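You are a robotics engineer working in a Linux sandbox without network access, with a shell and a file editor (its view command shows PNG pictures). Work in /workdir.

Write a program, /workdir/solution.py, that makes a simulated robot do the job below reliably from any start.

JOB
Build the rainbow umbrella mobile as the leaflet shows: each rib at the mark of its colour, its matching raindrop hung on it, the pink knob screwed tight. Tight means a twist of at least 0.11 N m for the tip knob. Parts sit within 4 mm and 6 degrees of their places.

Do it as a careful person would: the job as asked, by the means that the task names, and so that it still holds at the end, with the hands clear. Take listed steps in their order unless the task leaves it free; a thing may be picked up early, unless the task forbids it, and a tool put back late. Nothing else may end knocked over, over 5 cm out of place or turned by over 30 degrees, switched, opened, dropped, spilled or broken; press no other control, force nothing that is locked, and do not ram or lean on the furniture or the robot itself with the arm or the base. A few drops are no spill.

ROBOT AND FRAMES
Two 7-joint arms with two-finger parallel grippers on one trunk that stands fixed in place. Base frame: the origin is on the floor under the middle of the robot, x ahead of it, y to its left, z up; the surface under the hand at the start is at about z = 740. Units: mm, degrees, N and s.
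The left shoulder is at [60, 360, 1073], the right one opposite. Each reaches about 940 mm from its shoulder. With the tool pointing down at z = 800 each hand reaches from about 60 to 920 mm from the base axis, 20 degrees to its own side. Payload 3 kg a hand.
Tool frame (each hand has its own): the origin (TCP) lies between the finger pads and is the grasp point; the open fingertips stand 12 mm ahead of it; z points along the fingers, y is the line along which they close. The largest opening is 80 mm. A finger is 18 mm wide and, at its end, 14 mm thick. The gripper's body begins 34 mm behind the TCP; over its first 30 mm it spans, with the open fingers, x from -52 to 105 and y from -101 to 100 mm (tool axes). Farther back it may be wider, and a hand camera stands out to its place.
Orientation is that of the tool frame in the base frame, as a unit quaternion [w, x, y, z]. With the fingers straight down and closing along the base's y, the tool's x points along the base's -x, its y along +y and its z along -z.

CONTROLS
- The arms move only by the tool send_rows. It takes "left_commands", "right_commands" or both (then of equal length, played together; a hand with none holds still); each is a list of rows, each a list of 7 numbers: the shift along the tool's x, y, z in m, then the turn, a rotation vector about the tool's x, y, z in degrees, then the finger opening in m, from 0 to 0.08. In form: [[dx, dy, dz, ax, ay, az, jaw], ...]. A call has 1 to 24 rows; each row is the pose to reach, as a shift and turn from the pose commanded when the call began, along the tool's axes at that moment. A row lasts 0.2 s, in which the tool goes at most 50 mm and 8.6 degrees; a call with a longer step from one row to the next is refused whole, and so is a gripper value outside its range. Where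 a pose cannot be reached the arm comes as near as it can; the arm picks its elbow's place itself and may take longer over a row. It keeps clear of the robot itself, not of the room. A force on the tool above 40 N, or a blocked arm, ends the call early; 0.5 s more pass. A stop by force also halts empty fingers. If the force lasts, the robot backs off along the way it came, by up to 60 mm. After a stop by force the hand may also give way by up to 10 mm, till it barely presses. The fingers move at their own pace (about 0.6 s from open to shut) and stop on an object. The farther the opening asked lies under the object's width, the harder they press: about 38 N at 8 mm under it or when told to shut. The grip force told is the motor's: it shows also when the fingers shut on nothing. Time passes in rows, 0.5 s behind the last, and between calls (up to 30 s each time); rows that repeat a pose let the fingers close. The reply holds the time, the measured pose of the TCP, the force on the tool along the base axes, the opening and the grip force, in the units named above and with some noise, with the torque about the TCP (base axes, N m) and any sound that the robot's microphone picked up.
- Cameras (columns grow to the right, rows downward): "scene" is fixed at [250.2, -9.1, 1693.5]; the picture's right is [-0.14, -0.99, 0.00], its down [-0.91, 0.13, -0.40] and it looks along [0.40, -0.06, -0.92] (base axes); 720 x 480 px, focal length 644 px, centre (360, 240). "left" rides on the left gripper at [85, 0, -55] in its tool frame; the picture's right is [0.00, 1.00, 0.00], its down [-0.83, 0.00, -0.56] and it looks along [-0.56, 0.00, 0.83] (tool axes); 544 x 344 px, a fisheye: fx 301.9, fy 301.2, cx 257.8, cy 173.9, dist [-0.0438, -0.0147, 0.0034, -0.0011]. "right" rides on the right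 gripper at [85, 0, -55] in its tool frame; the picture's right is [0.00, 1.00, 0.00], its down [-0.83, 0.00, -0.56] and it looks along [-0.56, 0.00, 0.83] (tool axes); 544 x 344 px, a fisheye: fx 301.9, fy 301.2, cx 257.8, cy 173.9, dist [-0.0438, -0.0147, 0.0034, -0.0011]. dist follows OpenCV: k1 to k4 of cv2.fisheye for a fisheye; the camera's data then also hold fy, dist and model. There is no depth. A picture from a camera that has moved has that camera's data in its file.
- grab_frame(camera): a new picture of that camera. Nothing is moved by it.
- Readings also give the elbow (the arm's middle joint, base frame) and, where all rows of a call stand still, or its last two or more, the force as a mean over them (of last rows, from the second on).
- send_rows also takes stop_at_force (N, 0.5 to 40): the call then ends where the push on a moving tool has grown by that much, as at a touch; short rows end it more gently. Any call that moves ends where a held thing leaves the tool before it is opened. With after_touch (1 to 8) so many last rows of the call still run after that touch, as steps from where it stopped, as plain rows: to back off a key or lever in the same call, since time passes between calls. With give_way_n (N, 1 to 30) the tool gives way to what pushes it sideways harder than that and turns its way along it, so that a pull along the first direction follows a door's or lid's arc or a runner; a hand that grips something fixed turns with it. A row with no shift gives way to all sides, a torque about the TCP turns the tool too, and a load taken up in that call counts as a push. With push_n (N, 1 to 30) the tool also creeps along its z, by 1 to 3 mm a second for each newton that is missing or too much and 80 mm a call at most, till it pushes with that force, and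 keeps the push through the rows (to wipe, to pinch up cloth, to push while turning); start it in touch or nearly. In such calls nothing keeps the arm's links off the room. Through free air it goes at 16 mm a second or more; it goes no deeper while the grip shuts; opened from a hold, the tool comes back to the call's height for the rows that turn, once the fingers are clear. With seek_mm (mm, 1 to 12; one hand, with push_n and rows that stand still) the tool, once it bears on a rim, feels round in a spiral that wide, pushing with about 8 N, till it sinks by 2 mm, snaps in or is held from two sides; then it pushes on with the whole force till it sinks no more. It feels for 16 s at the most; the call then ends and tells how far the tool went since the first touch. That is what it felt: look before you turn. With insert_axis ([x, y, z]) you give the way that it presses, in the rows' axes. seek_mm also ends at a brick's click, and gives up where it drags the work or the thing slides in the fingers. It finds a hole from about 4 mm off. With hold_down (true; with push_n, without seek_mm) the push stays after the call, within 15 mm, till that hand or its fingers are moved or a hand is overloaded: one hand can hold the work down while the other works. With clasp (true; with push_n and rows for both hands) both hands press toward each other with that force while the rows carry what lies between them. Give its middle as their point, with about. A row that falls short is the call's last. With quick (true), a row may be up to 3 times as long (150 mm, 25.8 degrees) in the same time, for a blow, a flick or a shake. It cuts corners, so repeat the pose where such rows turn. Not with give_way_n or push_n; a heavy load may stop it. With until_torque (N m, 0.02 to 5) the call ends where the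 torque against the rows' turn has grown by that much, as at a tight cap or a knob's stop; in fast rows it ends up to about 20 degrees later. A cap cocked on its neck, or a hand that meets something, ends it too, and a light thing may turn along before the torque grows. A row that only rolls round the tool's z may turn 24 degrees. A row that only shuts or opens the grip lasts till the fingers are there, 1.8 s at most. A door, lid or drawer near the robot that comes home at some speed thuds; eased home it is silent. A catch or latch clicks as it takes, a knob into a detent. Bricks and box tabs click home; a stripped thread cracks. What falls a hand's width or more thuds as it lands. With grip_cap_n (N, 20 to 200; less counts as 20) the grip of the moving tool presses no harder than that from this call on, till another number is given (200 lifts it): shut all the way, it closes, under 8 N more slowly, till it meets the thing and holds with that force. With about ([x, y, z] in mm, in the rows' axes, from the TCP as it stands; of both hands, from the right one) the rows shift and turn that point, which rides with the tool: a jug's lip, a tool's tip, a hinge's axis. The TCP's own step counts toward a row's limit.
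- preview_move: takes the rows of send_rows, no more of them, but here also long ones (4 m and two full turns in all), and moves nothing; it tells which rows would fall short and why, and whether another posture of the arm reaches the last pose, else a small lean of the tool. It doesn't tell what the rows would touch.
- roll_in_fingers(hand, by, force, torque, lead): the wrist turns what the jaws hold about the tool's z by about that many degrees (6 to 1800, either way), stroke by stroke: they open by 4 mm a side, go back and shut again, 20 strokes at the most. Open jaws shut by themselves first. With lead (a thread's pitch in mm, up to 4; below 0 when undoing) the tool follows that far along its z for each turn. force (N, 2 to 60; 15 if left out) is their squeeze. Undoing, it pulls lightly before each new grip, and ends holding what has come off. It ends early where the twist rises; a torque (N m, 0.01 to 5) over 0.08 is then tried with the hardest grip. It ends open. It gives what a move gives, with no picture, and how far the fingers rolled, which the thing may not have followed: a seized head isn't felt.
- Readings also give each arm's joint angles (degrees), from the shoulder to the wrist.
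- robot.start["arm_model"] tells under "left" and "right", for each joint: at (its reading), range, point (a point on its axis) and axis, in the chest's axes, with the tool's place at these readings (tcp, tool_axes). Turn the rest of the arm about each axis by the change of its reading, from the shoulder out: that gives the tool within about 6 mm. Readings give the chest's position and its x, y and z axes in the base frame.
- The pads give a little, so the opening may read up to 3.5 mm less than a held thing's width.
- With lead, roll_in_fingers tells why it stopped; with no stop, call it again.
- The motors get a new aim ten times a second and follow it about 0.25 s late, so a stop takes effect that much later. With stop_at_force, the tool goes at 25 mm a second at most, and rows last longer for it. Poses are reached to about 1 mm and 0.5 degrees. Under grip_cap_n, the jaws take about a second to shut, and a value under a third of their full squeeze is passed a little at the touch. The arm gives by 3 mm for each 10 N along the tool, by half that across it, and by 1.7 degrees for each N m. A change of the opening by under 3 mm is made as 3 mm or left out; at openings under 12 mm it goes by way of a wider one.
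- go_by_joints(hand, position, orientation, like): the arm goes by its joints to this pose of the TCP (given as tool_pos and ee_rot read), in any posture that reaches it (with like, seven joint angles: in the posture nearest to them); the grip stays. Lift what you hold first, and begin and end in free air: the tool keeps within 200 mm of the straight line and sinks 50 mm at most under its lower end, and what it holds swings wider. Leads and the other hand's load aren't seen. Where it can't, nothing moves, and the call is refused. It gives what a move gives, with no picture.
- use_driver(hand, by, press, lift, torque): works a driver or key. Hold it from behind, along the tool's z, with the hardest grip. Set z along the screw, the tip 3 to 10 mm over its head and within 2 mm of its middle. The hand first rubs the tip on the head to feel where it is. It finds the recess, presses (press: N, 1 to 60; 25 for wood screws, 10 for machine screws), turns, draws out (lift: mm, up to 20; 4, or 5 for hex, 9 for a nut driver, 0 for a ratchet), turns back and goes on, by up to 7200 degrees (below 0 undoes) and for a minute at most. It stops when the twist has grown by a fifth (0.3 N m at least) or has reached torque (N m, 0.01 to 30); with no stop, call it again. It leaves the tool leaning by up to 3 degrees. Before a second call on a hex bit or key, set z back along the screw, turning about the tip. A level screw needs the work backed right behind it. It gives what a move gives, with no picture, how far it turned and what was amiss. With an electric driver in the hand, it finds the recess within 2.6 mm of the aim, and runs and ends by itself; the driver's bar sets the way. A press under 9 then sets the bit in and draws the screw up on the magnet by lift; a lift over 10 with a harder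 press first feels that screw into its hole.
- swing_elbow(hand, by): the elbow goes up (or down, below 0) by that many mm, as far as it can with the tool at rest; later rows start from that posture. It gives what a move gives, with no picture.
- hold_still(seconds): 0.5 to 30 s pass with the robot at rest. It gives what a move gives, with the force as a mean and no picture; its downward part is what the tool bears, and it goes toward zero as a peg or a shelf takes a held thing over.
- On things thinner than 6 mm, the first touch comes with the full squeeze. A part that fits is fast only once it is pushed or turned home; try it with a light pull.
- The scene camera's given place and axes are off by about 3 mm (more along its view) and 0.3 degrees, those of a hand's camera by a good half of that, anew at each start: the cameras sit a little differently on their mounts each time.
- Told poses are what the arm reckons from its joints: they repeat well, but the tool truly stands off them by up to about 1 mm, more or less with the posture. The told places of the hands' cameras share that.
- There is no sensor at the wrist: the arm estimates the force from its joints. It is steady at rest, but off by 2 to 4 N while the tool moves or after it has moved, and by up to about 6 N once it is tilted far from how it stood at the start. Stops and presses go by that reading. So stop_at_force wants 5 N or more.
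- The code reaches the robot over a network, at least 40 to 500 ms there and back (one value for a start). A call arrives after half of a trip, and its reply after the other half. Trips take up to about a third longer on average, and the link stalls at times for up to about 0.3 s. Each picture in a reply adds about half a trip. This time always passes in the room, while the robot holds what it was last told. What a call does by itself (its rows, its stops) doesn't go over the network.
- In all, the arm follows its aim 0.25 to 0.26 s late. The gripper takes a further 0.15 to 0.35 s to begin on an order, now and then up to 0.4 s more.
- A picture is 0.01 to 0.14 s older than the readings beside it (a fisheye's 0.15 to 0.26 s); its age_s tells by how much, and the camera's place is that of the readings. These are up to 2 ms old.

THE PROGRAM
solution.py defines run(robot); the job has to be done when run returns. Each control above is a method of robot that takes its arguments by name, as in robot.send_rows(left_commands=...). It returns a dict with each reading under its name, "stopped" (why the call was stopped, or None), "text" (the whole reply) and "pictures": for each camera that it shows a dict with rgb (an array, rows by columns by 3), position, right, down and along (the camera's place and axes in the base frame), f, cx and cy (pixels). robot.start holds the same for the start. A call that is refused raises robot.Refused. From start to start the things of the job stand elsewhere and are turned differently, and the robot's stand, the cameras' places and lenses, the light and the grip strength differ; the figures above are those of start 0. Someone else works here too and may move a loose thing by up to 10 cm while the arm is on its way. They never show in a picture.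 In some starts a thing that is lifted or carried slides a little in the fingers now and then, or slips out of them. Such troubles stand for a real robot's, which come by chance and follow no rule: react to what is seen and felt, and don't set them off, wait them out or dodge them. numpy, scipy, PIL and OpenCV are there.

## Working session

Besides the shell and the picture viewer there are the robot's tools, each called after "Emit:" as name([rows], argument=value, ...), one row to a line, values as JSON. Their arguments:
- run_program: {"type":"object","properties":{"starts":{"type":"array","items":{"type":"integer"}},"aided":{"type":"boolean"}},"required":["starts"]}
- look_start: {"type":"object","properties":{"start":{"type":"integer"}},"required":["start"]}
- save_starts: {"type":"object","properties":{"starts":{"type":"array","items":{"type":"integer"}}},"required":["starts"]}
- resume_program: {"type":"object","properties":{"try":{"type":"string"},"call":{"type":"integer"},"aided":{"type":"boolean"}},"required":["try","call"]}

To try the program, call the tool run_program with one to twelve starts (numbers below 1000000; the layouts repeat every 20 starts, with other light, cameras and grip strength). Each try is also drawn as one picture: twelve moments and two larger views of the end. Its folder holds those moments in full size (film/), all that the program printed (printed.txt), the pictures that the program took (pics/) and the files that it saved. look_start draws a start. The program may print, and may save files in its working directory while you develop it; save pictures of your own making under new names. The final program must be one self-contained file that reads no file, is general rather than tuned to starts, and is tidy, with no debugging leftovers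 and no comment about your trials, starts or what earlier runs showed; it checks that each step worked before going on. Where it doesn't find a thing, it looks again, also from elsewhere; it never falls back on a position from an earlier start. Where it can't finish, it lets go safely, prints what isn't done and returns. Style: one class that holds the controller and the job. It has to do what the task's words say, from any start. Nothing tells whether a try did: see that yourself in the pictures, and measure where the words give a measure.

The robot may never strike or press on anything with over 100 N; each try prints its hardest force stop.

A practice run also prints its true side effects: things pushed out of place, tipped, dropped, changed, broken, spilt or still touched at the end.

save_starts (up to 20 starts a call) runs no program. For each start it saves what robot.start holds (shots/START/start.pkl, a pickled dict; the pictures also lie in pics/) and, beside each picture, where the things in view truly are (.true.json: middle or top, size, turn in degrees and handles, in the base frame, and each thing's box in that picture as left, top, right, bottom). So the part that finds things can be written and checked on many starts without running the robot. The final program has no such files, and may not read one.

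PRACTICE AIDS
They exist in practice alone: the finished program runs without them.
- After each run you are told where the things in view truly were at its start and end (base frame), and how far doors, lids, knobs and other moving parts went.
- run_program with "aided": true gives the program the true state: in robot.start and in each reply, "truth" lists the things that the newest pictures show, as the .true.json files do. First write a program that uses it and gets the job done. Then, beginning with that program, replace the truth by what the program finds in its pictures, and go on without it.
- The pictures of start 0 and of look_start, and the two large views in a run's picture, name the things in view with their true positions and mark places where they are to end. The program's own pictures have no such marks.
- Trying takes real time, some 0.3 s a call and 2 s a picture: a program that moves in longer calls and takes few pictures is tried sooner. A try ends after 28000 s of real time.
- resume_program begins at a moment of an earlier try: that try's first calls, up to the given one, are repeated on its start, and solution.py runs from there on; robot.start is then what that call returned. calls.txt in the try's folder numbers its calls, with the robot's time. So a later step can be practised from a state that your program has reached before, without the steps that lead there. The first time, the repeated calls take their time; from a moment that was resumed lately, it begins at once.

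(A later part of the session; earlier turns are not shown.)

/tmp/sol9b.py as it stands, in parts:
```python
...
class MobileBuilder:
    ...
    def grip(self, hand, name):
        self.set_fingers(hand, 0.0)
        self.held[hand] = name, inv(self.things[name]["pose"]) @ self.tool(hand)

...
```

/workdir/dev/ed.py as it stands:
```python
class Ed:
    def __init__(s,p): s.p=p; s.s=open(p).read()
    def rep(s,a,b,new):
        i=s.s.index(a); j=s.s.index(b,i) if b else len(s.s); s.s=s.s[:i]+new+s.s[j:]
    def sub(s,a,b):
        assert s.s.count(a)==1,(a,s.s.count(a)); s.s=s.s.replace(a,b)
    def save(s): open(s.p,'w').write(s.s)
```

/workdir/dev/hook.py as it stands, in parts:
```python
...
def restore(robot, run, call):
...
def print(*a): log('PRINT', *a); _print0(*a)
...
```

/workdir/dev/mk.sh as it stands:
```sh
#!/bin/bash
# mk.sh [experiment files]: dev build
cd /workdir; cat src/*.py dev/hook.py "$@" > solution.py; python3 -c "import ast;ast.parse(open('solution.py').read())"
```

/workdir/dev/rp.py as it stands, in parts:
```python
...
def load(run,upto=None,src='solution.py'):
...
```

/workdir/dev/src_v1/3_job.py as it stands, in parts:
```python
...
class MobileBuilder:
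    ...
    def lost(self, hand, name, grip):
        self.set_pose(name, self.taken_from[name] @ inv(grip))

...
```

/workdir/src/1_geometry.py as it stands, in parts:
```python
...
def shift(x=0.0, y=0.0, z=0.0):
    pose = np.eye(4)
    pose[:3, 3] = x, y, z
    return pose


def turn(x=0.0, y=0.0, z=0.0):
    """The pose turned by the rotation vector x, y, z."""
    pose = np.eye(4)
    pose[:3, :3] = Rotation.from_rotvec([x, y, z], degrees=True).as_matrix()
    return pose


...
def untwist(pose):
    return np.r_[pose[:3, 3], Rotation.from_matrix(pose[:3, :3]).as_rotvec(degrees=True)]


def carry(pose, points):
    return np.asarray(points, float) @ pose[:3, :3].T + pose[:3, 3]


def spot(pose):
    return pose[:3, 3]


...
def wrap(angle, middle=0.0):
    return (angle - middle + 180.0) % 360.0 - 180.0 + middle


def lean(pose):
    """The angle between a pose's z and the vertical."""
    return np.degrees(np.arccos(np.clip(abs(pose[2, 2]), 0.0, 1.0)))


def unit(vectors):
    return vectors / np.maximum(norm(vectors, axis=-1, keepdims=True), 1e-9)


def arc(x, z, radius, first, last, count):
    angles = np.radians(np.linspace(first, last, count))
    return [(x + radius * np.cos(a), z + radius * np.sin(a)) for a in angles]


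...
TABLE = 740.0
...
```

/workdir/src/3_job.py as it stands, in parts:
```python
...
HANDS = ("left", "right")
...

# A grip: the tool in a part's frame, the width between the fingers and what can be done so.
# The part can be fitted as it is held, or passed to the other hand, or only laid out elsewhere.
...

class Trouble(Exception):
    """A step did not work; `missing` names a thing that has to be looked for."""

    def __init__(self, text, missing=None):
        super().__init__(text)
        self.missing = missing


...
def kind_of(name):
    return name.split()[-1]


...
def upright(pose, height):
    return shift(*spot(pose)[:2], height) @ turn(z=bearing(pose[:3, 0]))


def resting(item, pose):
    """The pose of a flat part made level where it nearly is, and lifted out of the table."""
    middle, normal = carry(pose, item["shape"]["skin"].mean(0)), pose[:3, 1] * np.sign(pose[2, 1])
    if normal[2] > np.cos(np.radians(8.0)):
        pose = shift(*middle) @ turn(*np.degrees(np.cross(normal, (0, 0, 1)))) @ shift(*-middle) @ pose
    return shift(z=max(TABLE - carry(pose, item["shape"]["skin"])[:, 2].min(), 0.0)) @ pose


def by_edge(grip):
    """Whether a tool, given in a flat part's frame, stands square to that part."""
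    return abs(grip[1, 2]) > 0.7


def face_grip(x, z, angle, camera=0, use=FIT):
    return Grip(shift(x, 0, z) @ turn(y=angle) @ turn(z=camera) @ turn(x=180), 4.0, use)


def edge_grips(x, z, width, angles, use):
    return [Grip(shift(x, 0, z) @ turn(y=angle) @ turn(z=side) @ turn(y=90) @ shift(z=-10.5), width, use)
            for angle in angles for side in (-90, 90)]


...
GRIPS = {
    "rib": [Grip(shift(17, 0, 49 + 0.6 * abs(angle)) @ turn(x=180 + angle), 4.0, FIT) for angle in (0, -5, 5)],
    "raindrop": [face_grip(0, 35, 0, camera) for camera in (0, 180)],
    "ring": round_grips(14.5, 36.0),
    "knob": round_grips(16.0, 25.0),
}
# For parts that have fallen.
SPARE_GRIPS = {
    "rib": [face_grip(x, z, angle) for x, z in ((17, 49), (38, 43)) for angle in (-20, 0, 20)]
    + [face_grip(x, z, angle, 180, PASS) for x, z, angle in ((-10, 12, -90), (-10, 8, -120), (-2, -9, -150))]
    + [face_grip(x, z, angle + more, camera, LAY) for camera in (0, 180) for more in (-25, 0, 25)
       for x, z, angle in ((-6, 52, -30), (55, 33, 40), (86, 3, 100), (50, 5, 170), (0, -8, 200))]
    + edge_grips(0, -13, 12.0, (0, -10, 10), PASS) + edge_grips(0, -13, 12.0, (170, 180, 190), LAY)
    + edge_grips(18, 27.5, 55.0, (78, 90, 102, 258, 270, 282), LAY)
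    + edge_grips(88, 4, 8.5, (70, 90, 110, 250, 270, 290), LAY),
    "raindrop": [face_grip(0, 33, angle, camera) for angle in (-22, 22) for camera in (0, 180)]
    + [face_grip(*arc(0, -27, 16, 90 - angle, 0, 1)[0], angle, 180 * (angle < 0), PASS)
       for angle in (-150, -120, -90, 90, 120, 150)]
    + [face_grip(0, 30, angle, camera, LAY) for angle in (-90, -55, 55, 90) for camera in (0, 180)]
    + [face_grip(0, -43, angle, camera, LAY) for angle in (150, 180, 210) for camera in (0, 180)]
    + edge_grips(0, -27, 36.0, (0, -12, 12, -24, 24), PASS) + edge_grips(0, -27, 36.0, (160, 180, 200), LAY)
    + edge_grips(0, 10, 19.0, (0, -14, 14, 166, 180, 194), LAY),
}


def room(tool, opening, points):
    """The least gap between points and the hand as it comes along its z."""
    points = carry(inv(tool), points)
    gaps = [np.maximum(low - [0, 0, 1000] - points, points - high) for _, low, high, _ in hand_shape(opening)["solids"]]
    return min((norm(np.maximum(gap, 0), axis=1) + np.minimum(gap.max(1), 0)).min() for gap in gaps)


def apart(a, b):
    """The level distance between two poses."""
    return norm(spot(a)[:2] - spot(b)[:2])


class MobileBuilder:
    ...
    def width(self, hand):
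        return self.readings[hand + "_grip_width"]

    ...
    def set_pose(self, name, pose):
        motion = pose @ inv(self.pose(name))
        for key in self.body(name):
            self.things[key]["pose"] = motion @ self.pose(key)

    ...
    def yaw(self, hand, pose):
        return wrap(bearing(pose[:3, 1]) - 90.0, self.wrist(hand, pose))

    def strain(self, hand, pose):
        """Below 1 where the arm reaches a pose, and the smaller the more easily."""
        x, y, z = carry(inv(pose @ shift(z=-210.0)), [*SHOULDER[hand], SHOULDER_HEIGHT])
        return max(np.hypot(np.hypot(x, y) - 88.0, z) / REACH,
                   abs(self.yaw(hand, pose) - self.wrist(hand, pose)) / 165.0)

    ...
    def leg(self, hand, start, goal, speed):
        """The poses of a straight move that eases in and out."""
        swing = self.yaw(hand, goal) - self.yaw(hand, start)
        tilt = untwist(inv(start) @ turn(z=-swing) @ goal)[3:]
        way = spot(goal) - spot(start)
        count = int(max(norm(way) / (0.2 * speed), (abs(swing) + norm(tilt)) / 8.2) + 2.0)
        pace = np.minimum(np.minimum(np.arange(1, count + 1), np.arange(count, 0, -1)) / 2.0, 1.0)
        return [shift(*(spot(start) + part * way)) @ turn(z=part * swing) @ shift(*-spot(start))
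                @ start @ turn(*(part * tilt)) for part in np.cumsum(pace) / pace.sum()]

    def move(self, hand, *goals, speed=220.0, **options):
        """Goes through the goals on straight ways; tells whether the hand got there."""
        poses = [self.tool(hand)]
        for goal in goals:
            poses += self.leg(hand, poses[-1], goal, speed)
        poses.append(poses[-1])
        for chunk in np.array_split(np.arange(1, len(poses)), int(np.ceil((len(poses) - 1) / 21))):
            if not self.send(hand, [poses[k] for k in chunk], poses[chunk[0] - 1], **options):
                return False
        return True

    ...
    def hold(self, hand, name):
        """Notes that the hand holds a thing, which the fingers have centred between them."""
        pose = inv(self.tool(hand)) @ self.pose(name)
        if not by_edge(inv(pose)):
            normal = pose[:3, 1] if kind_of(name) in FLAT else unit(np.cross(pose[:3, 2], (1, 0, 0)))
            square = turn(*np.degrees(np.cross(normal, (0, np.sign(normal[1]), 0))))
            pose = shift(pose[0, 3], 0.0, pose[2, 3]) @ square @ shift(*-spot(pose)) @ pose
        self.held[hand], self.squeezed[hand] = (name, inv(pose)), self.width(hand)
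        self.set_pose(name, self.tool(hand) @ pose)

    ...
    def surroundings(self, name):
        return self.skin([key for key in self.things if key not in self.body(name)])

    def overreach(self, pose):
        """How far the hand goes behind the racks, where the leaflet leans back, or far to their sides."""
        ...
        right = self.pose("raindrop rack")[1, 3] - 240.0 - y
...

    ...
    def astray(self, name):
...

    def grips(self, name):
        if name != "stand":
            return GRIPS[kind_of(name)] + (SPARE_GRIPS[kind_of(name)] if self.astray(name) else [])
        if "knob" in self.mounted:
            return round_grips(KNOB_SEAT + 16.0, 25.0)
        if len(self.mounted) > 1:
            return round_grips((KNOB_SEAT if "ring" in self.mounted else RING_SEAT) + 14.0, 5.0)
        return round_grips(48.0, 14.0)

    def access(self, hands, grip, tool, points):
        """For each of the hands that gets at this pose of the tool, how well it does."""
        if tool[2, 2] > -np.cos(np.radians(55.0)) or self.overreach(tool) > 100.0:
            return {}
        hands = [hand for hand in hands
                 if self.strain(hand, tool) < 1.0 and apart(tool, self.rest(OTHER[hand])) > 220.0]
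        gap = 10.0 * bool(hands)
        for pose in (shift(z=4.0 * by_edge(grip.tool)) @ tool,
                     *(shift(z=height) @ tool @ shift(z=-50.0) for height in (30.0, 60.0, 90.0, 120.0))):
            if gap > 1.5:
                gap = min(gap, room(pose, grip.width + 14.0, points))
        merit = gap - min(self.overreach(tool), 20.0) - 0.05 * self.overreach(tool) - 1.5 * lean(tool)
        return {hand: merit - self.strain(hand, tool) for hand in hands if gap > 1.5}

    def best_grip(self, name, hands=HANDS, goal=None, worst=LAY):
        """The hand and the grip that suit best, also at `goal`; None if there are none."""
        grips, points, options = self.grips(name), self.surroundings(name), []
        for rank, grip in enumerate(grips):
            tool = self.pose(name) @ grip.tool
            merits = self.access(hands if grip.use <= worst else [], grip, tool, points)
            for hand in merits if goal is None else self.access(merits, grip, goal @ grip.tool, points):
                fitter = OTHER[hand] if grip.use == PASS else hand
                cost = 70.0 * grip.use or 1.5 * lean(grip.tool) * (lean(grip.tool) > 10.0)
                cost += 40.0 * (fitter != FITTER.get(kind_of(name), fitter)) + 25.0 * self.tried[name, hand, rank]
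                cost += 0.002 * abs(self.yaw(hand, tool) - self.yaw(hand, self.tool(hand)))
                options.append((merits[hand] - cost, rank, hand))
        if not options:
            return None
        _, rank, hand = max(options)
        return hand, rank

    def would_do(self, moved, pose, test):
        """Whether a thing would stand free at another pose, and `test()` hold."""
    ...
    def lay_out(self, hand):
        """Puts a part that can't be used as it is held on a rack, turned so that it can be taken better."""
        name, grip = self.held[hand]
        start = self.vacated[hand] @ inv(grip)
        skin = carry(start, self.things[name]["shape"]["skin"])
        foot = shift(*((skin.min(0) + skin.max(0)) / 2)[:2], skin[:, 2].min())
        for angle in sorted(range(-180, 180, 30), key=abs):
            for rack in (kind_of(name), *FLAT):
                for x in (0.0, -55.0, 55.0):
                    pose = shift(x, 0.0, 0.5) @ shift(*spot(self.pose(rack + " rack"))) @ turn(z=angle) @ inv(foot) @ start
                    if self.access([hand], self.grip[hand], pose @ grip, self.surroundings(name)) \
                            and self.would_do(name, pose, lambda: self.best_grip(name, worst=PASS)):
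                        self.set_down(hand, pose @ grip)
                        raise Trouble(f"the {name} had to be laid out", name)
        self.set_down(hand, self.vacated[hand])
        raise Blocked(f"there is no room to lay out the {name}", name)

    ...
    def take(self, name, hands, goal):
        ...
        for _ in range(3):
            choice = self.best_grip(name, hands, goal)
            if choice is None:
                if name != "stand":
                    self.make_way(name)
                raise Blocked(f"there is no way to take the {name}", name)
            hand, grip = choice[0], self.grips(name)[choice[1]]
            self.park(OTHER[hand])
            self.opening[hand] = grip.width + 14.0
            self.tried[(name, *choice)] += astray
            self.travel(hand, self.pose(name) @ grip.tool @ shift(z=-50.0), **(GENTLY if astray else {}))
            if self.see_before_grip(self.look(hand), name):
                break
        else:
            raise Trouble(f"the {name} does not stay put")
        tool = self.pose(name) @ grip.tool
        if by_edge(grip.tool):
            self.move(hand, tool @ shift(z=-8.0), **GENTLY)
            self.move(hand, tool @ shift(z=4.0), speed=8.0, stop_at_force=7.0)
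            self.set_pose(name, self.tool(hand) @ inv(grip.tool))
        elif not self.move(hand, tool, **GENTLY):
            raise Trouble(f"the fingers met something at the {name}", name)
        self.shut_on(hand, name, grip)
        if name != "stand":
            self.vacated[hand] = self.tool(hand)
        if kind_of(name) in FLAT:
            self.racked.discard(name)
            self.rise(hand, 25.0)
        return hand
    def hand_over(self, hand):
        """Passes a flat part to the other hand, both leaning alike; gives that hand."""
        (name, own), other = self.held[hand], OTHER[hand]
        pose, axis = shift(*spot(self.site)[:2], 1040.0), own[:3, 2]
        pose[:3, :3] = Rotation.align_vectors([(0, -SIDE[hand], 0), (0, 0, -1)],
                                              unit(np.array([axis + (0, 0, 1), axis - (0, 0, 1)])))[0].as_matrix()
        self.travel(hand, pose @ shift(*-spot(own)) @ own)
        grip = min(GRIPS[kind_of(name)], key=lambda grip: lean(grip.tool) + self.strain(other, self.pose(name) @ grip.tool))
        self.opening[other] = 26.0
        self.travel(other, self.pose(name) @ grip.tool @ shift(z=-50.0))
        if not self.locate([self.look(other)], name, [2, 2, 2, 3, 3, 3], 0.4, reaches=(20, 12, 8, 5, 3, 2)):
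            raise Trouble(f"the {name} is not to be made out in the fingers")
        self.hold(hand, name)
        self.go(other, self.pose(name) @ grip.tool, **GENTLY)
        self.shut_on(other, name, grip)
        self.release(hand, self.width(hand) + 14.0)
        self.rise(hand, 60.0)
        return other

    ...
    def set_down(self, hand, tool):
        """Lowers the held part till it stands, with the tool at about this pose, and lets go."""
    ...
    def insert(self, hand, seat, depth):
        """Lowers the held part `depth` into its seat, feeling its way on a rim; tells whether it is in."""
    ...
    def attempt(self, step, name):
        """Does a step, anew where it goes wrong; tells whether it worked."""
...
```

View /workdir/v/a.png

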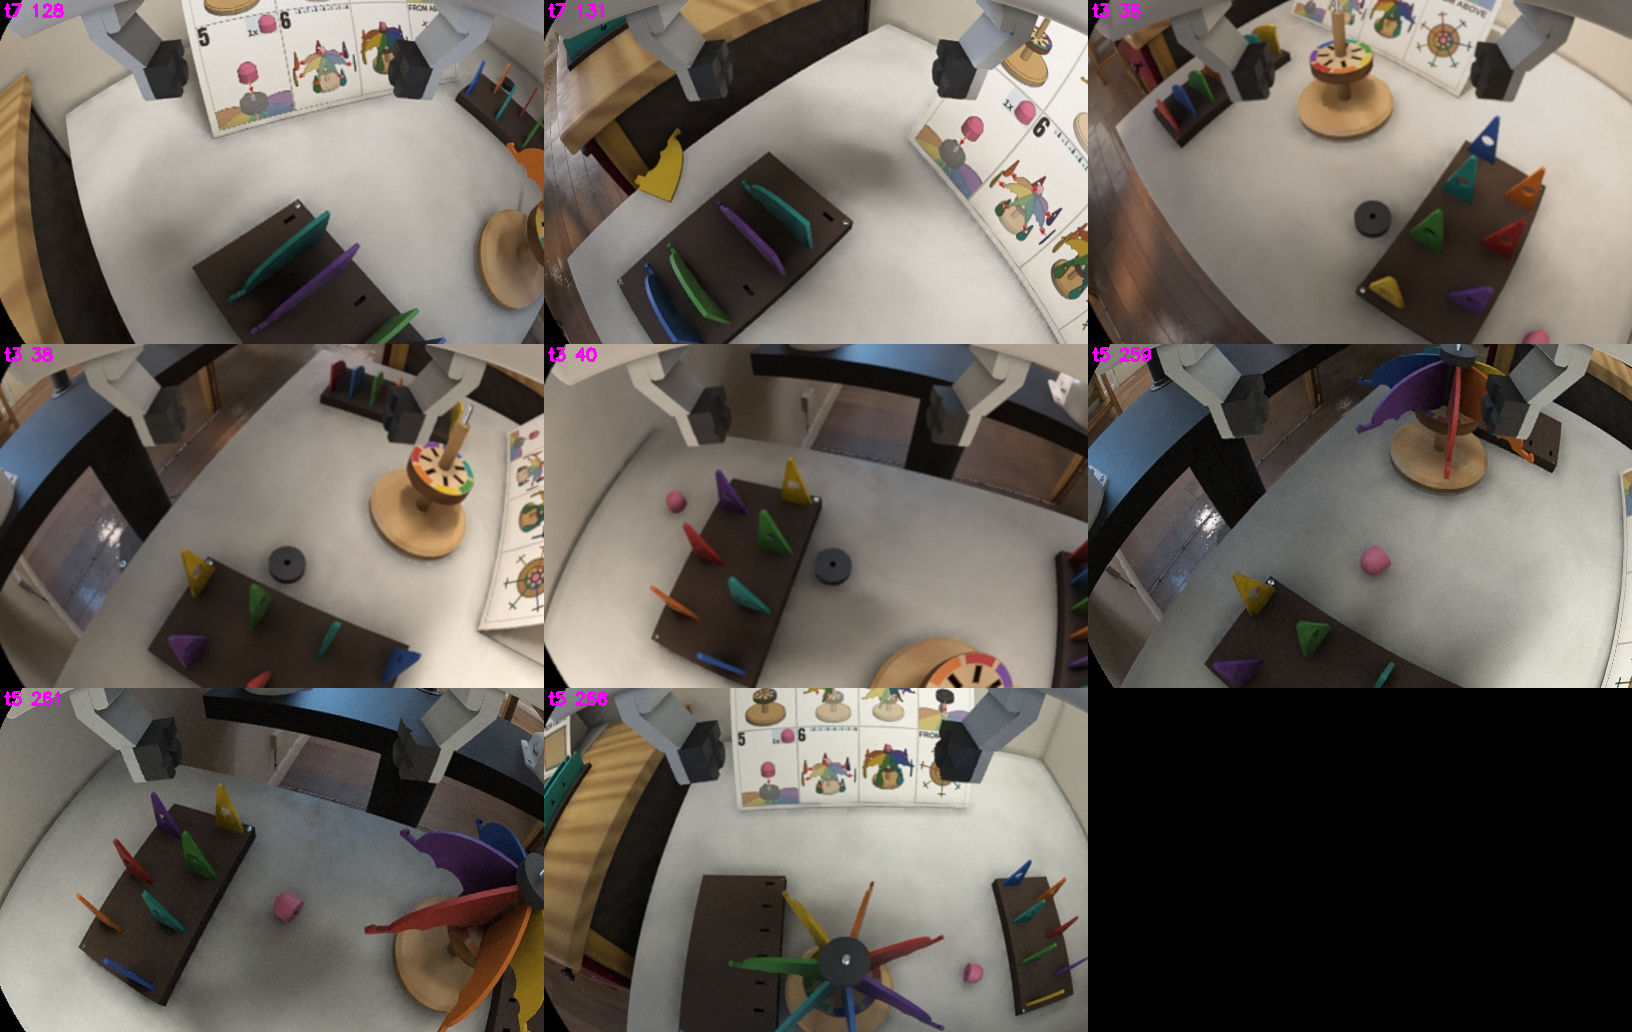

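```bash
cd /workdir; ls runs | cut -c1-3 | uniq -c | paste -sd' '; for f in $(grep -l "left the tool" runs/*/log.txt); do awk -v f=$f '/^=====/{s=$0} /send . 2  p/{g=$0} /left the tool/{print f, s; print "     ", substr(g,1,100); print "     ", substr($0,1,110)}' $f; done; for r in 012 013 014 015 016 020; do for d in runs/${r}_*; do echo -n "$(basename $d):$(grep -c 'slid\|not to be seen\|stay put' $d/printed.txt)/$(grep -c 'left the tool' $d/log.txt) "; done; echo; done
```

```text
      1 002       1 003       3 004       8 005       1 006       1 007       1 008       2 009       1 010       1 011       4 012       1 013       1 014       8 015      12 016       3 017       6 018       4 019       8 020       8 021
runs/015_start211/log.txt ===== mount_rib teal rib
      #158 send l 2  p [669.5 160.6 805.5] F [-1.   0.3 -0.7] M 0.12 w 3.7 t 317.8 
      #160 send l 7  p [ 668.7  159.6 1015. ] F [-0.5 -0.3 -1.8] M 0.01 w 0.0 t 321.5 STOP stopped in row 7 (left ha
runs/015_start212/log.txt ===== hang_raindrop red raindrop
      #234 send r 2  p [ 650.1 -337.5  821.6] F [ 0.8 -0.8 -0.9] M 0.04 w 3.8 t 639.5 
      #235 send r 4  p [ 650.3 -337.2  846.1] F [ 0.4 -0.7 -1.2] M -0.12 w 0.0 t 641.0 STOP stopped in row 4 (right 
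runs/016_start318/log.txt ===== mount_rib blue rib
      #165 send l 2  p [530.3 161.2 806.4] F [ 0.4 -0.1 -1.3] M 0.17 w 3.7 t 323.6 
      #166 send l 4  p [530.  160.9 830.8] F [-0.5 -0.4 -1.5] M 0.05 w 0.0 t 324.8 STOP stopped in row 4 (left hand)
runs/020_start400/log.txt ===== hang_raindrop green raindrop
      #332 send r 2  p [ 569.1 -223.   821.8] F [-0.2 -0.3  0.6] M -0.01 w 4.0 t 825.4 
      #333 send r 4  p [ 569.5 -222.6  846.8] F [-0.7  0.2  0.7] M -0.03 w 0.0 t 826.7 STOP stopped in row 4 (right 
runs/020_start400/log.txt ===== hang_raindrop purple raindrop
      #450 send r 2  p [ 537.  -289.5  824.9] F [0.1 1.1 0.1] M 0.11 w 4.0 t 1046.7 
      #455 send r 9  p [ 530.8 -176.7  865.6] F [ 0.7  0.4 -0.4] M -0.11 w 0.0 t 1056.5 STOP stopped in row 9 (right
runs/020_start402/log.txt ===== mount_rib blue rib
      #157 send l 2  p [579.9  60.  805. ] F [-1.7 -0.3 -0.2] M 0.09 w 3.9 t 305.0 
      #159 send l 7  p [579.9  61.7 984. ] F [-0.7 -0.7  0.4] M 0.09 w 0.0 t 308.0 STOP stopped in row 5 (left hand)
runs/020_start402/log.txt ===== mount_rib purple rib
      #174 send l 2  p [684.4  59.8 805.2] F [ 0.8 -0.4  0.9] M 0.08 w 3.9 t 337.2 
      #176 send l 7  p [ 684.1   60.9 1006.6] F [ 0.  -1.3  0.7] M 0.09 w 0.0 t 340.4 STOP stopped in row 7 (left ha
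runs/020_start409/log.txt ===== mount_rib teal rib
      #123 send l 2  p [719.3 158.8 805.1] F [ 0.3 -0.5  0.8] M 0.13 w 3.5 t 246.3 
      #124 send l 4  p [718.8 158.9 829.5] F [ 1.1 -0.5  0.1] M -0.14 w 0.0 t 247.6 STOP stopped in row 4 (left hand
runs/021_start1/log.txt ===== clear_site ring
      #27 send r 2  p [566.9  60.1 755. ] F [ 0.  -0.5  0.6] M -0.02 w 36.5 t 59.8 
      #30 send r 15 {'stop_at_force': 8.0} p [ 659.9 -380.8  939.2] F [ 0.1 -0.5  0.3] M 0.02 w 0.0 t 66.9 STOP stop
012_start100:7/0 012_start109:8/0 012_start111:10/0 012_start116:7/0 
013_start109:0/0 
014_start109:0/0 
015_start200:0/0 015_start201:2/0 015_start204:1/0 015_start207:0/0 015_start209:2/0 015_start211:2/1 015_start212:0/1 015_start216:4/0 
016_start302:0/0 016_start303:0/0 016_start305:0/0 016_start306:0/0 016_start308:0/0 016_start310:0/0 016_start313:0/0 016_start314:0/0 016_start315:0/0 016_start317:3/0 016_start318:1/1 016_start319:0/0 
020_start400:0/2 020_start401:0/0 020_start402:0/2 020_start403:2/0 020_start404:0/0 020_start407:1/0 020_start409:0/1 020_start412:0/0 
```

```bash
cd /workdir; L(){ awk "/$2/,/$3/" runs/$1/log.txt | sed "s/{'hand.*like': \[[^]]*\]}//" | cut -c1-${4:-150}; }; L 020_start403 "= clear_site ring" "= mount_rib" | head -24;  L 020_start403 "= put_ring" "= start_knob" | grep -v "stand None" | head -60; cat runs/016_start317/printed.txt; L 020_start404 "= mount_rib blue" "PRINT" 200 | tail -5
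```

```text
===== clear_site ring
#22 send r 7  p [ 591.5 -382.   960.3] F [-0.5  1.2 -1.2] M -0.13 w 49.6 t 48.4 
#23 send r 13  p [520.7  53.2 959.3] F [-0.3 -0.9 -0.8] M 0.01 w 49.6 t 51.6 
#24 go_b r 0  p [520.7  53.7 959.6] F [ 0.2  0.2 -1.5] M -0.04 w 49.6 t 52.9 
#25 send r 6  p [520.4  52.9 803.8] F [0.2 0.6 0. ] M 0.1 w 49.6 t 54.6 
#26 picture right
   fit25 ring 8 x1 v1 d [-0.7  -2.31  0.08  0.    0.   -0.  ] share 1.00 n 82 at [519.9  51.2 740.1  -0.    0.    0. ]
#27 send r 12 {'stop_at_force': 8.0} p [520.1  51.2 754.8] F [ 0.4  0.4 -0.8] M -0.03 w 49.6 t 57.7 
#28 send r 2  p [520.1  51.2 754.8] F [ 0.4  0.3 -0.8] M -0.03 w 35.8 t 59.1 
#29 send r 7  p [520.3  51.9 960. ] F [ 0.5  0.8 -1.3] M -0.02 w 35.8 t 61.1 
#30 send r 13  p [ 713.1 -381.1  961.5] F [-0.7  1.4 -1. ] M -0.03 w 35.8 t 64.3 
#31 send r 15 {'stop_at_force': 8.0} p [ 711.6 -381.   889.6] F [-0.9  0.8  1.5] M 0.04 w 35.8 t 67.8 
#32 send r 15 {'stop_at_force': 8.0} p [ 711.8 -381.4  816. ] F [0.9 0.6 1.5] M 0.05 w 35.8 t 71.4 
#33 send r 14 {'stop_at_force': 8.0} p [ 711.  -381.6  754.7] F [-0.7 -0.2  0.8] M 0.06 w 35.8 t 74.8 
#34 send r 2  p [ 710.7 -381.3  753.9] F [-1.2  0.  -0.5] M 0.03 w 49.9 t 76.2 
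===== mount_rib red rib
===== put_ring ring
#184 send l 3  p [500.8 -40.8 960. ] F [-1.7  0.3  0.6] M 0.03 w 15.7 t 334.7 
#185 send l 13  p [ 339.7  340.  1129.8] F [0.1 0.3 2.3] M -0.01 w 15.7 t 337.9 
#186 send r 10  p [ 711.1 -382.   960.2] F [-0.7  1.3 -0.2] M -0.02 w 49.9 t 340.5 
#187 send r 6  p [ 710.7 -382.   804.2] F [ 0.3  0.9 -0.4] M 0.02 w 49.9 t 342.3 
#188 picture right
   fit93 ring 8 x1 v1 d [ 2.07  0.13  0.    0.    0.   -0.  ] share 0.05 n 4 at [ 713.  -381.5  740.     0.2    0.     0. ]
   fit94 ring 8 x1 v1 d [10.7   9.39  0.03 -0.    0.   -0.  ] share 0.63 n 12 at [ 744.7 -298.6  740.    -0.     0.    -0. ]
   fit95 ring 8 x1 v1 d [ 3.01  1.4   0.08  0.    0.   -0.  ] share 0.98 n 80 at [ 695.  -392.6  740.1   -0.     0.     0. ]
   fit96 ring 8 x1 v1 d [-1.27 10.02  0.02 -0.   -0.    0.  ] share 0.78 n 7 at [ 644.7 -298.   740.     0.    -0.    -0. ]
   fit97 ring 8 x1 v1 d [0. 0. 0. 0. 0. 0.] share 0.00 n 0 at [ 748. -208.  740.    0.    0.    0.]
   fit98 ring 8 x1 v1 d [-6.44 -1.11  0.   -0.   -0.   -0.  ] share 0.23 n 15 at [ 587.6 -385.1  740.    -0.    -0.    -0. ]
   fit99 ring 8 x1 v1 d [ 3.95  3.8   0.02 -0.    0.    0.  ] share 0.69 n 27 at [597.9 -72.2 740.    0.    0.   -0. ]
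   fit100 ring 8 x1 v1 d [-6.48 11.79  0.03 -0.    0.   -0.  ] share 0.75 n 24 at [ 553.5 -298.2  740.    -0.     0.    -0. ]
   fit101 ring 8 x1 v1 d [-15.41  27.1    0.13  -0.01  -0.     0.  ] share 0.00 n 0 at [462.6 -50.9 740.1   0.   -0.   -0. ]
#189 send r 6  p [ 710.6 -381.7  960.2] F [-0.6  0.1 -0.3] M -0.03 w 49.9 t 344.9 
#190 send r 3  p [ 695.4 -392.3  960.5] F [0.1 0.5 0. ] M 0.17 w 49.9 t 346.1 
#191 send r 6  p [ 695.2 -393.4  804. ] F [0.2 0.5 0.3] M 0.09 w 49.9 t 347.9 
#192 picture right
   fit102 ring 8 x1 v1 d [0. 0. 0. 0. 0. 0.] share 0.00 n 0 at [ 695.  -392.6  740.    -0.     0.     0. ]
   fit103 ring 8 x1 v1 d [-1.47 -4.53  0.09  0.    0.    0.  ] share 0.78 n 49 at [ 632.5 -440.5  740.1    0.     0.     0. ]
   fit104 ring 8 x1 v1 d [-2.38 11.63  0.02 -0.   -0.    0.  ] share 0.78 n 7 at [ 623.6 -298.4  740.     0.    -0.    -0. ]
   fit105 ring 8 x1 v1 d [ 2.15 11.33  0.02 -0.    0.   -0.  ] share 0.64 n 7 at [ 728.2 -298.7  740.    -0.     0.    -0. ]
   fit106 ring 8 x1 v1 d [-3.76 11.29  0.03 -0.   -0.    0.  ] share 0.72 n 23 at [ 554.2 -298.7  740.     0.    -0.    -0. ]
   fit107 ring 8 x1 v1 d [-3.77 18.26  0.1  -0.    0.    0.  ] share 0.00 n 0 at [476.2  -5.7 740.1   0.    0.   -0. ]
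   fit108 ring 8 x1 v1 d [ 0.88  5.2   0.01 -0.    0.    0.  ] share 0.39 n 25 at [ 596.9 -378.8  740.     0.     0.    -0. ]
   fit109 ring 8 x1 v1 d [ 7.8  -9.7  -0.04 -0.   -0.    0.  ] share 0.50 n 6 at [ 553.8 -209.7  740.     0.    -0.    -0. ]
   fit110 ring 8 x1 v1 d [0. 0. 0. 0. 0. 0.] share 0.00 n 0 at [ 726. -232.  740.    0.    0.    0.]
#193 send r 6  p [ 694.6 -393.   960. ] F [ 0.3  1.6 -1.9] M 0.04 w 49.9 t 350.5 
#194 send r 17  p [ 633.4 -440.7  960.5] F [ 0.5  1.3 -1.2] M 0.13 w 49.9 t 354.5 
#195 go_b r 0  p [ 633.  -440.7  960.4] F [ 0.8  1.1 -1. ] M 0.07 w 49.9 t 356.1 
#196 send r 6  p [ 632.8 -440.8  804.4] F [-0.1  0.4 -0.1] M 0.07 w 49.9 t 357.8 
#197 picture right
   fit111 ring 8 x1 v1 d [-0.96  0.94  0.25 -0.   -0.   -0.  ] share 1.00 n 82 at [ 631.6 -439.6  740.3   -0.    -0.    -0. ]
#198 send r 12 {'stop_at_force': 8.0} p [ 632.1 -439.9  755.2] F [ 0.   1.9 -0.1] M -0.11 w 49.9 t 360.9 
#199 send r 2  p [ 632.1 -439.9  755.2] F [ 0.   1.9 -0.1] M -0.11 w 35.8 t 362.3 
#200 send r 7  p [ 631.6 -438.7  959.5] F [-0.2  0.7 -0.5] M 0.08 w 35.8 t 364.3 
#201 send r 20  p [559.6 -36.2 960.8] F [0.4 0.6 0.7] M 0.1 w 35.8 t 368.9 
#202 go_b r 0  p [559.7 -36.3 961.1] F [-0.3  0.8 -0.6] M 0.05 w 35.8 t 370.2 
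#203 picture right
   fit114 pads 8 x1 v1 d [ 3.09 -0.12  0.    0.   -0.   -0.  ] share 1.00 n 18 at [ 559.5  -39.4  961.1  -95.9    0.1 -179.8]
#204 send r 20  p [ 632.9 -440.   958.6] F [0.5 0.2 0. ] M -0.02 w 35.8 t 375.1 
#205 go_b r 0  p [ 632.8 -440.3  958.8] F [ 0.6 -0.1  0. ] M 0.08 w 35.8 t 376.4 
#206 send r 15 {'stop_at_force': 8.0} p [ 633.4 -440.1  886.3] F [-0.5  0.8  0. ] M 0.02 w 35.8 t 380.0 
#207 send r 14 {'stop_at_force': 8.0} p [ 632.7 -439.8  816. ] F [0.4 0.9 0.8] M 0.08 w 35.8 t 383.4 
#208 send r 14 {'stop_at_force': 8.0} p [ 633.1 -439.4  754.8] F [0.2 0.6 2.3] M 0.2 w 35.8 t 386.8 
#209 send r 2  p [ 632.6 -439.4  753.8] F [-0.1  0.4  0.9] M 0.19 w 49.9 t 388.1 
PRINT ring: the ring slid in the fingers
#210 send r 2  p [ 632.7 -439.4  753.8] F [0.  0.4 1. ] M 0.18 w 57.9 t 389.5 
#211 send r 6  p [ 632.5 -439.9  783.9] F [-0.4  1.  -1.7] M -0.01 w 57.9 t 391.3 
#212 send r 17  p [ 632.3 -439.5  959.7] F [ 0.2  0.5 -0.9] M -0.01 w 57.9 t 395.3 
#213 send r 6  p [ 632.9 -438.4  804.4] F [-0.2  0.4 -0.2] M 0.18 w 49.9 t 397.4 
#214 picture right
   fit115 ring 8 x1 v1 d [-0.23 -0.4   0.22 -0.   -0.01 -0.  ] share 0.99 n 81 at [ 632.6 -439.3  740.2    0.2   -0.    -0. ]
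#215 send r 12 {'stop_at_force': 8.0} p [ 633.  -439.6  755.1] F [-0.3  0.1  1.2] M 0.06 w 49.9 t 400.5 
#216 send r 2  p [ 633.  -439.5  755.1] F [-0.2  0.3  1.1] M 0.07 w 35.8 t 402.4 
#217 send r 7  p [ 632.3 -440.3  960. ] F [-0.6 -0.2 -1.7] M -0.01 w 35.8 t 404.4 
#218 send r 20  p [561.3 -38.1 961.8] F [-0.3 -0.8 -0.3] M -0.06 w 35.8 t 409.0 
#219 go_b r 0  p [561.1 -37.8 962.3] F [ 0.2  0.1 -0.5] M -0.06 w 35.8 t 410.3 
#220 picture right
red raindrop: the red raindrop slid in the fingers
red raindrop: the red raindrop slid in the fingers
red raindrop: the red raindrop slid in the fingers
   fit80 stand None x1 v1 d [ 0.01 -0.15 -0.09 -0.    0.    0.5 ] share 0.99 n 81 at [496.6 -88.2 828.3 -75.3   0.   -0. ]
   far end [ 1.34 -0.    0.09]
   far end [ 1.34 -0.    0.09]
#166 send l 8 {'stop_at_force': 8.0} p [455.8 -93.2 908.1] F [ 1.2 -0.3  1.3] M -0.16 w 2.9 t 385.6 STOP stopped in row 6 (left hand): the force on the tool changed by as much as was asked; the c
PRINT blue rib: the left hand did not get where it should
```

```bash
cd /workdir; cp -r src dev/src_v2; cat > /tmp/e6.py <<'EOF'
import sys; sys.path.insert(0,'/workdir/dev')
from ed import Ed
e=Ed('/workdir/src/1_geometry.py')
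e.sub('''def arc(x, z, radius''','''def least_turn(a, b):
    """The rotation vector that takes one direction to another."""
    axis = np.cross(a, b)
    return unit(axis) * np.degrees(np.arctan2(norm(axis), np.dot(a, b)))


def turned(pose, rotation, about):
    """The pose turned by a rotation vector about a point."""
    return shift(*about) @ turn(*rotation) @ shift(*-about) @ pose


def arc(x, z, radius''')
e.save()
e=Ed('/workdir/src/3_job.py')
e.rep('# A grip: the tool','class Trouble','''# A grip: the tool in a part's frame, the width between the fingers, what can be done so and how
# much wider the fingers come. The part can be fitted as it is held, or passed to the other hand,
# or only laid out elsewhere.
Grip = namedtuple("Grip", "tool width use spare", defaults=[14.0])
FIT, PASS, LAY, USELESS = range(4)
TIPS = shift(z=10.5)        # where the fingers hold a flat part by its edges


''')
e.rep('def resting(','def by_edge','''def levelled(pose, about):
    """The pose of a flat part, turned level about a point."""
    return turned(pose, least_turn(pose[:3, 1], (0, 0, np.sign(pose[2, 1]))), about)


def resting(item, pose):
    """The pose of a flat part made level where it nearly is, and lifted out of the table."""
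    if abs(pose[2, 1]) > np.cos(np.radians(8.0)):
        pose = levelled(pose, carry(pose, item["shape"]["skin"].mean(0)))
    return shift(z=max(TABLE - carry(pose, item["shape"]["skin"])[:, 2].min(), 0.0)) @ pose


''')
e.sub('@ turn(y=90) @ shift(z=-10.5), width, use)','@ turn(y=90) @ inv(TIPS), width, use)')
e.rep('# For parts that have fallen.','def room(','''# For parts that have fallen.
SPARE_GRIPS = {
    "rib": [face_grip(x, z, angle) for x, z in ((17, 49), (38, 43)) for angle in (-12, 12)]
    + [face_grip(x, z, angle, 180, PASS) for x, z, angle in ((-10, 12, -98), (-10, 8, -124), (-2, -9, -150))]
    + [face_grip(x, z, angle, camera, LAY) for camera in (0, 180)
       for x, z, angle in ((-6, 52, -30), (55, 33, 40), (86, 3, 100), (50, 5, 170), (0, -8, 200))]
    + edge_grips(0, -13, 12.0, (0, -10, 10), PASS) + edge_grips(0, -13, 12.0, (170, 180, 190), LAY)
    + edge_grips(18, 27.5, 55.0, (78, 90, 102, 258, 270, 282), LAY)
    + edge_grips(88, 4, 8.5, (70, 90, 110, 250, 270, 290), LAY),
    "raindrop": [face_grip(0, 33, angle, camera) for angle in (-12, 12) for camera in (0, 180)]
    + [face_grip(*arc(0, -27, 16, 90 - angle, 0, 1)[0], angle, 180 * (angle < 0), PASS)
       for angle in (-150, -124, -98, 98, 124, 150)]
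    + [face_grip(0, z, angle, camera, LAY) for camera in (0, 180) for z, angle in ((30, -60), (30, 60), (-43, 180))]
    + edge_grips(0, -27, 36.0, (0, -12, 12, -24, 24), PASS) + edge_grips(0, -27, 36.0, (160, 180, 200), LAY)
    + edge_grips(0, 10, 19.0, (0, -14, 14, 166, 180, 194), LAY),
}


def plumb(grip, pose):
    """What becomes of a grip on a fallen part at this pose when the hand stays upright."""
    tool = pose @ grip.tool
    tilt = least_turn(tool[:3, 2], (0, 0, -1))
    if by_edge(grip.tool):
        about, skew, spare = spot(tool @ TIPS), norm(tilt), grip.spare
    else:
        about, skew, spare = spot(tool), abs(tilt @ tool[:3, 1]), grip.spare + 30.0 * abs(tool[2, 1])
    use = USELESS if norm(tilt) > 44.0 else LAY if skew > 14.0 else grip.use
    return Grip(inv(pose) @ turned(tool, tilt, about), grip.width, use, spare)


''')
e.rep('        swing = self.yaw(hand, goal)','    def move(','''        way, tilt = spot(goal) - spot(start), least_turn(start[:3, 2], goal[:3, 2])
        roll = wrap(untwist(inv(turn(*tilt) @ start) @ goal)[5], self.yaw(hand, start) - self.yaw(hand, goal))
        count = int(max(norm(way) / (0.2 * speed), (abs(roll) + norm(tilt)) / 8.2) + 2.0)
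        pace = np.minimum(np.minimum(np.arange(1, count + 1), np.arange(count, 0, -1)) / 2.0, 1.0)
        return [shift(*(part * way)) @ turned(start, part * tilt, spot(start)) @ turn(z=part * roll)
                for part in np.cumsum(pace) / pace.sum()]

''')
e.rep('            square = turn(*np.degrees','        self.held[hand], self.sq','''            square = least_turn(normal, (0, np.sign(normal[1]), 0))
            pose = shift(y=-pose[1, 3]) @ turned(pose, square, spot(pose))
''')
e.rep('    def grips(self, name):','        if "knob" in self.mounted','''    def grips(self, name):
        if self.astray(name):
            return [plumb(grip, self.pose(name)) for grip in SPARE_GRIPS[kind_of(name)]]
        if name != "stand":
            return GRIPS[kind_of(name)]
''')
e.sub('if tool[2, 2] > -np.cos(np.radians(55.0)) or self.overreach(tool) > 100.0:','if tool[2, 3] < TABLE + 12.4 or self.overreach(tool) > 100.0:')
e.sub('room(pose, grip.width + 14.0, points)','room(pose, grip.width + grip.spare, points)')
e.sub('self.opening[hand] = grip.width + 14.0','self.opening[hand] = grip.width + grip.spare')
e.sub('''                cost = 70.0 * grip.use or 1.5 * lean(grip.tool) * (lean(grip.tool) > 10.0)
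''','''                cost = 70.0 * grip.use or 1.5 * lean(grip.tool) * (lean(grip.tool) > 10.0)
                cost += 40.0 * abs(grip.tool[1, 1]) * by_edge(grip.tool)
''')
e.rep('''        start = self.vacated[hand] @ inv(grip)
        skin''','        for angle in sorted(range(-180','''        tool = self.vacated[hand]
        start = levelled(tool @ inv(grip), spot(tool @ TIPS)) if by_edge(grip) else tool @ inv(grip)
        skin = np.vstack([carry(start, self.things[name]["shape"]["skin"]), carry(tool, (0, 0, 12))])
        foot = shift(*((skin.min(0) + skin.max(0)) / 2)[:2], skin[:, 2].min())
''')
e.rep('''                    pose = shift(x, 0.0, 0.5)''','''                        raise Trouble(f"the {name} had to be''','''                    motion = shift(x, 0.0, 2.5) @ shift(*spot(self.pose(rack + " rack"))) @ turn(z=angle) @ inv(foot)
                    if self.access([hand], self.grip[hand], motion @ tool, self.surroundings(name)) \\
                            and self.would_do(name, motion @ start, lambda: self.best_grip(name, worst=PASS)):
                        self.set_down(hand, shift(z=-2.0) @ motion @ tool)
''')
e.sub('''            self.move(hand, tool @ shift(z=4.0), speed=8.0, stop_at_force=7.0)
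            self.set_pose(name, self.tool(hand) @ inv(grip.tool))
''','''            self.move(hand, tool @ shift(z=8.0), speed=8.0, stop_at_force=7.0)
''')
e.sub('''        grip = min(GRIPS[kind_of(name)], key=lambda grip: lean(grip.tool) + self.strain(other, self.pose(name) @ grip.tool))
''','''        grip = min(GRIPS[kind_of(name)], key=lambda grip: lean(grip.tool) - 5.0 * grip.tool[:3, 0] @ axis
                   + self.strain(other, self.pose(name) @ grip.tool))
''')
e.save()
EOF
python3 /tmp/e6.py; cat dev/mc.py; cat dev/x8.py | head -30
```

```text
"""random flat poses by zone: which kind of grip would do"""
import sys,time; sys.path.insert(0,'dev')
from ds import *
G=ns(); globals().update({k:G[k] for k in 'carry spot shift turn brief kind_of by_edge lean HANDS Counter KDTree Trouble'.split()})
def state(run,n):
    st=pickle.load(open(f'runs/{run}/states.pkl','rb')); rec=pickle.load(open(f'runs/{run}/rec.pkl','rb'))
    i=min(k for k in st if len(st[k]['mounted'])==n)
    class Rb: start=rec[0][2]
    b=G['MobileBuilder'](Rb()); vars(b).update(st[i])
    for t in b.things.values(): t['shape']=G['SHAPES'][t['shape']]
    return b
rng=np.random.default_rng(1)
def verdict(b,nm):
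    c=b.best_grip(nm)
    if c: return 'FPL'[b.grips(nm)[c[1]].use]
    b.move_stand=lambda p:None
    try: b.make_way(nm)
    except Trouble: return 'W'
    return '-'
if __name__=='__main__':
  for run in ('020_start401','020_start412'):
    for nm,n in (('purple rib',7),('purple raindrop',16)):
        b=state(run,n); b.racked.discard(nm); R=spot(b.pose(kind_of(nm)+' rack')); s=1 if 'rib' in nm else -1
        for zone,(x0,x1,y0,y1,z) in dict(outer=(-110,110,65,150,742),top=(-90,90,-30,30,759),inner=(-110,110,-150,-65,742),front=(-190,-120,-120,100,742),back=(120,170,-120,100,742)).items():
            C=Counter(); t=time.time()
            while sum(C.values())<20:
                P=shift(R[0]+rng.uniform(x0,x1),R[1]+s*rng.uniform(y0,y1),z)@turn(z=rng.uniform(0,360))@turn(x=rng.choice([-90,90]))@shift(*-b.things[nm]['shape']['skin'].mean(0))
                b.set_pose(nm,P); sk=b.skin([nm])
                if z<750 and (((abs(sk[:,0]-R[0])<112)&(abs(sk[:,1]-R[1])<60)).any() or np.linalg.norm(sk[:,:2]-spot(b.pose('stand'))[:2],axis=1).min()<65): continue
                C[verdict(b,nm)]+=1
            print(run[-3:],nm[7:],zone,dict(sorted(C.items())),'%.1fs'%((time.time()-t)/20))

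def experiment(robot):
    b = MobileBuilder(robot); b.survey(); b.set_stand()
    rng = np.random.default_rng(int(abs(robot.start['left_tool_pos'][0]) * 10))
    names = [COLOURS[k] + ' rib' for k in rng.permutation(7)[:3]] + [COLOURS[k] + ' raindrop' for k in rng.permutation(7)[:3]]
    for name in names:
        try:
            hand = b.pick(name, ['left' if kind_of(name) == 'rib' else 'right'])
            b.rise(hand, 25.0)
            mode = rng.choice(3, p=[0.3, 0.35, 0.35]); top = b.over(hand, b.tool(hand))
            goal = b.over(hand, b.tool_for(hand, slot_pose(b.pose('stand'), b.things[name]['tone']) @ shift(x=0 if kind_of(name) == 'rib' else 110)))
            if mode == 0: b.go(hand, shift(z=rng.uniform(0, 15)) @ b.tool(hand))
            elif mode == 1: b.go(hand, shift(z=rng.uniform(15, 180)) @ b.tool(hand))
            else:
                b.go(hand, top); P = b.leg(hand, b.tool(hand), goal, 220.0); b.go(hand, P[rng.integers(len(P))])
            log('DROP', name, mode, brief(b.pose(name)))
            b.release(hand, 30.0); b.call('hold_still', seconds=1.5)
            b.opening[hand] = 80.0
            x, y = spot(b.pose(name))[:2]; b.lostname = name
            for d in (-120, -40, 40, 120):
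                pose = shift(x, y, 965.0) @ turn(z=b.wrist(hand, b.pose(name)) + d) @ shift(x=-40.0) @ DOWN
                if b.strain(hand, pose) < 1.0: b.travel(hand, pose); b.look(hand)
            b.lostname = None
            b.gone = getattr(b, 'gone', []) + [name]
            b.set_pose(name, shift(z=-500.0) @ b.pose(name))
        except Trouble as t:
            log('TROUBLE', t); b.recover()
```

```bash
cd /workdir; python3 - <<'EOF'
import sys; sys.path.insert(0,'/workdir/dev')
from ed import Ed
e=Ed('/workdir/src/3_job.py')
e.sub('''    tilt = least_turn(tool[:3, 2], (0, 0, -1))
    if by_edge''','''    tilt = least_turn(tool[:3, 2], (0, 0, -1))
    if norm(tilt) < 6.5:
        return grip
    if by_edge''')
e.sub('for grip in SPARE_GRIPS[kind_of(name)]]','for grip in GRIPS[kind_of(name)] + SPARE_GRIPS[kind_of(name)]]')
e.save()
EOF
cat > dev/xr.py <<'EOF'

# continue one step from a moment of an earlier run; chosen by the clock of robot.start
CASES = {}
import glob as _gl, re as _re
def experiment(robot):
    for run, call, name in CASELIST:
        rec = _pk.load(open(f'/workdir/runs/{run}/rec.pkl', 'rb'))
        if abs(rec[call][2]['clock'] - robot.start['clock']) < 0.2: break
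    else: raise SystemExit('no case')
    del rec
    b = restore(robot, run, call); b.tried = Counter()
    for hand in HANDS:
        if hand in b.held and b.width(hand) < 1.5: del b.held[hand]
    b.troubled = True; b.lost.add(name)
    step = {'rib': b.mount_rib, 'raindrop': b.hang_raindrop, 'ring': b.put_ring, 'knob': b.start_knob}[kind_of(name)]
    print('RESULT', name, b.attempt(step, name))
    b.attempt(b.leave, 'hands')
P_SLIP = {}
EOF
grep -h -A4 "DROP yellow r\|DROP purple" runs/021_start{0,1,11}/log.txt | cut -c1-100; grep -h -B1 "there is no way" runs/020_start40{0,2}/log.txt | cut -c1-80;  grep -h -B2 "FOUND\|PRINT blue rib: the left" runs/020_start402/log.txt | cut -c1-80
```

```text
DROP yellow raindrop [ 487.  -186.3  990.3  -64.4   -0.1    1.5]
#350 send r 2  p [ 486.4 -187.5 1025.2] F [-0.1 -0.2  0.2] M 0.15 w 11.9 t 895.9 
     text: heard: thud
#351 send r 2  p [ 486.4 -187.5 1025.2] F [-0.1 -0.3  0.1] M 0.15 w 0.0 t 897.6 
PRINT yellow raindrop: the yellow raindrop has slipped out
--
DROP yellow raindrop [ 520.3 -172.8  970.7  -13.6   -0.2    2.7]
#324 send r 2  p [ 520.1 -174.5 1005.4] F [-0.2  0.1  0.6] M 0.08 w 11.9 t 782.8 
     text: heard: thud
#325 send r 2  p [ 520.1 -174.5 1005.4] F [-0.2  0.   0.7] M 0.08 w 0.0 t 784.3 
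PRINT yellow raindrop: the yellow raindrop has slipped out
--
DROP purple rib [612.2  65.2 959.  140.5   0.   -0.1]
#182 send l 2  p [ 598.8   76.2 1007.9] F [0.8 0.1 0.7] M 0.01 w 11.5 t 368.2 
     text: heard: thud
#183 send l 2  p [ 598.8   76.1 1007.9] F [0.7 0.  0.8] M 0.0 w 0.0 t 369.8 
PRINT purple rib: the purple rib has slipped out
   fit255 raindrop 6 x1 v4 d [ 4.4  -1.7   5.81 -5.44 -4.82  5.67] share 0.21 n 
PRINT purple raindrop: there is no way to take the purple raindrop
--
   fit85 rib 5 x1 v4 d [-0.13 -1.61  4.73  0.96  5.42 -2.33] share 0.16 n 110 at
PRINT blue rib: there is no way to take the blue rib
--
   fit122 rib 5 x1 v4 d [ 7.88  4.79 -3.68  9.49 -8.38  1.59] share 0.16 n 94 at
PRINT blue rib: there is no way to take the blue rib
#158 send l 4  p [580.   60.3 830.2] F [ 0.6 -1.5 -1.1] M 0.09 w 3.9 t 306.4 
#159 send l 7  p [579.9  61.7 984. ] F [-0.7 -0.7  0.4] M 0.09 w 0.0 t 308.0 STO
PRINT blue rib: the left hand did not get where it should
```

```bash
cd /workdir; cat > dev/cases.py <<'EOF'
CASELIST = [('021_start0', 351, 'yellow raindrop'), ('021_start1', 325, 'yellow raindrop'), ('021_start11', 183, 'purple rib'),
            ('020_start400', 455, 'purple raindrop'), ('020_start402', 159, 'blue rib')]
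EOF
dev/mk.sh dev/x9.py dev/xr.py dev/cases.py; python3 -c "
import pickle
s=pickle.load(open('runs/020_start400/states.pkl','rb')); print(s[455].keys())"
```

```text
dict_keys(['opening', 'mount', 'white', 'overviews', 'troubled', 'racked', 'lost', 'held', 'mounted', 'area', 'site', 'vacated', 'tried', 'things'])
```

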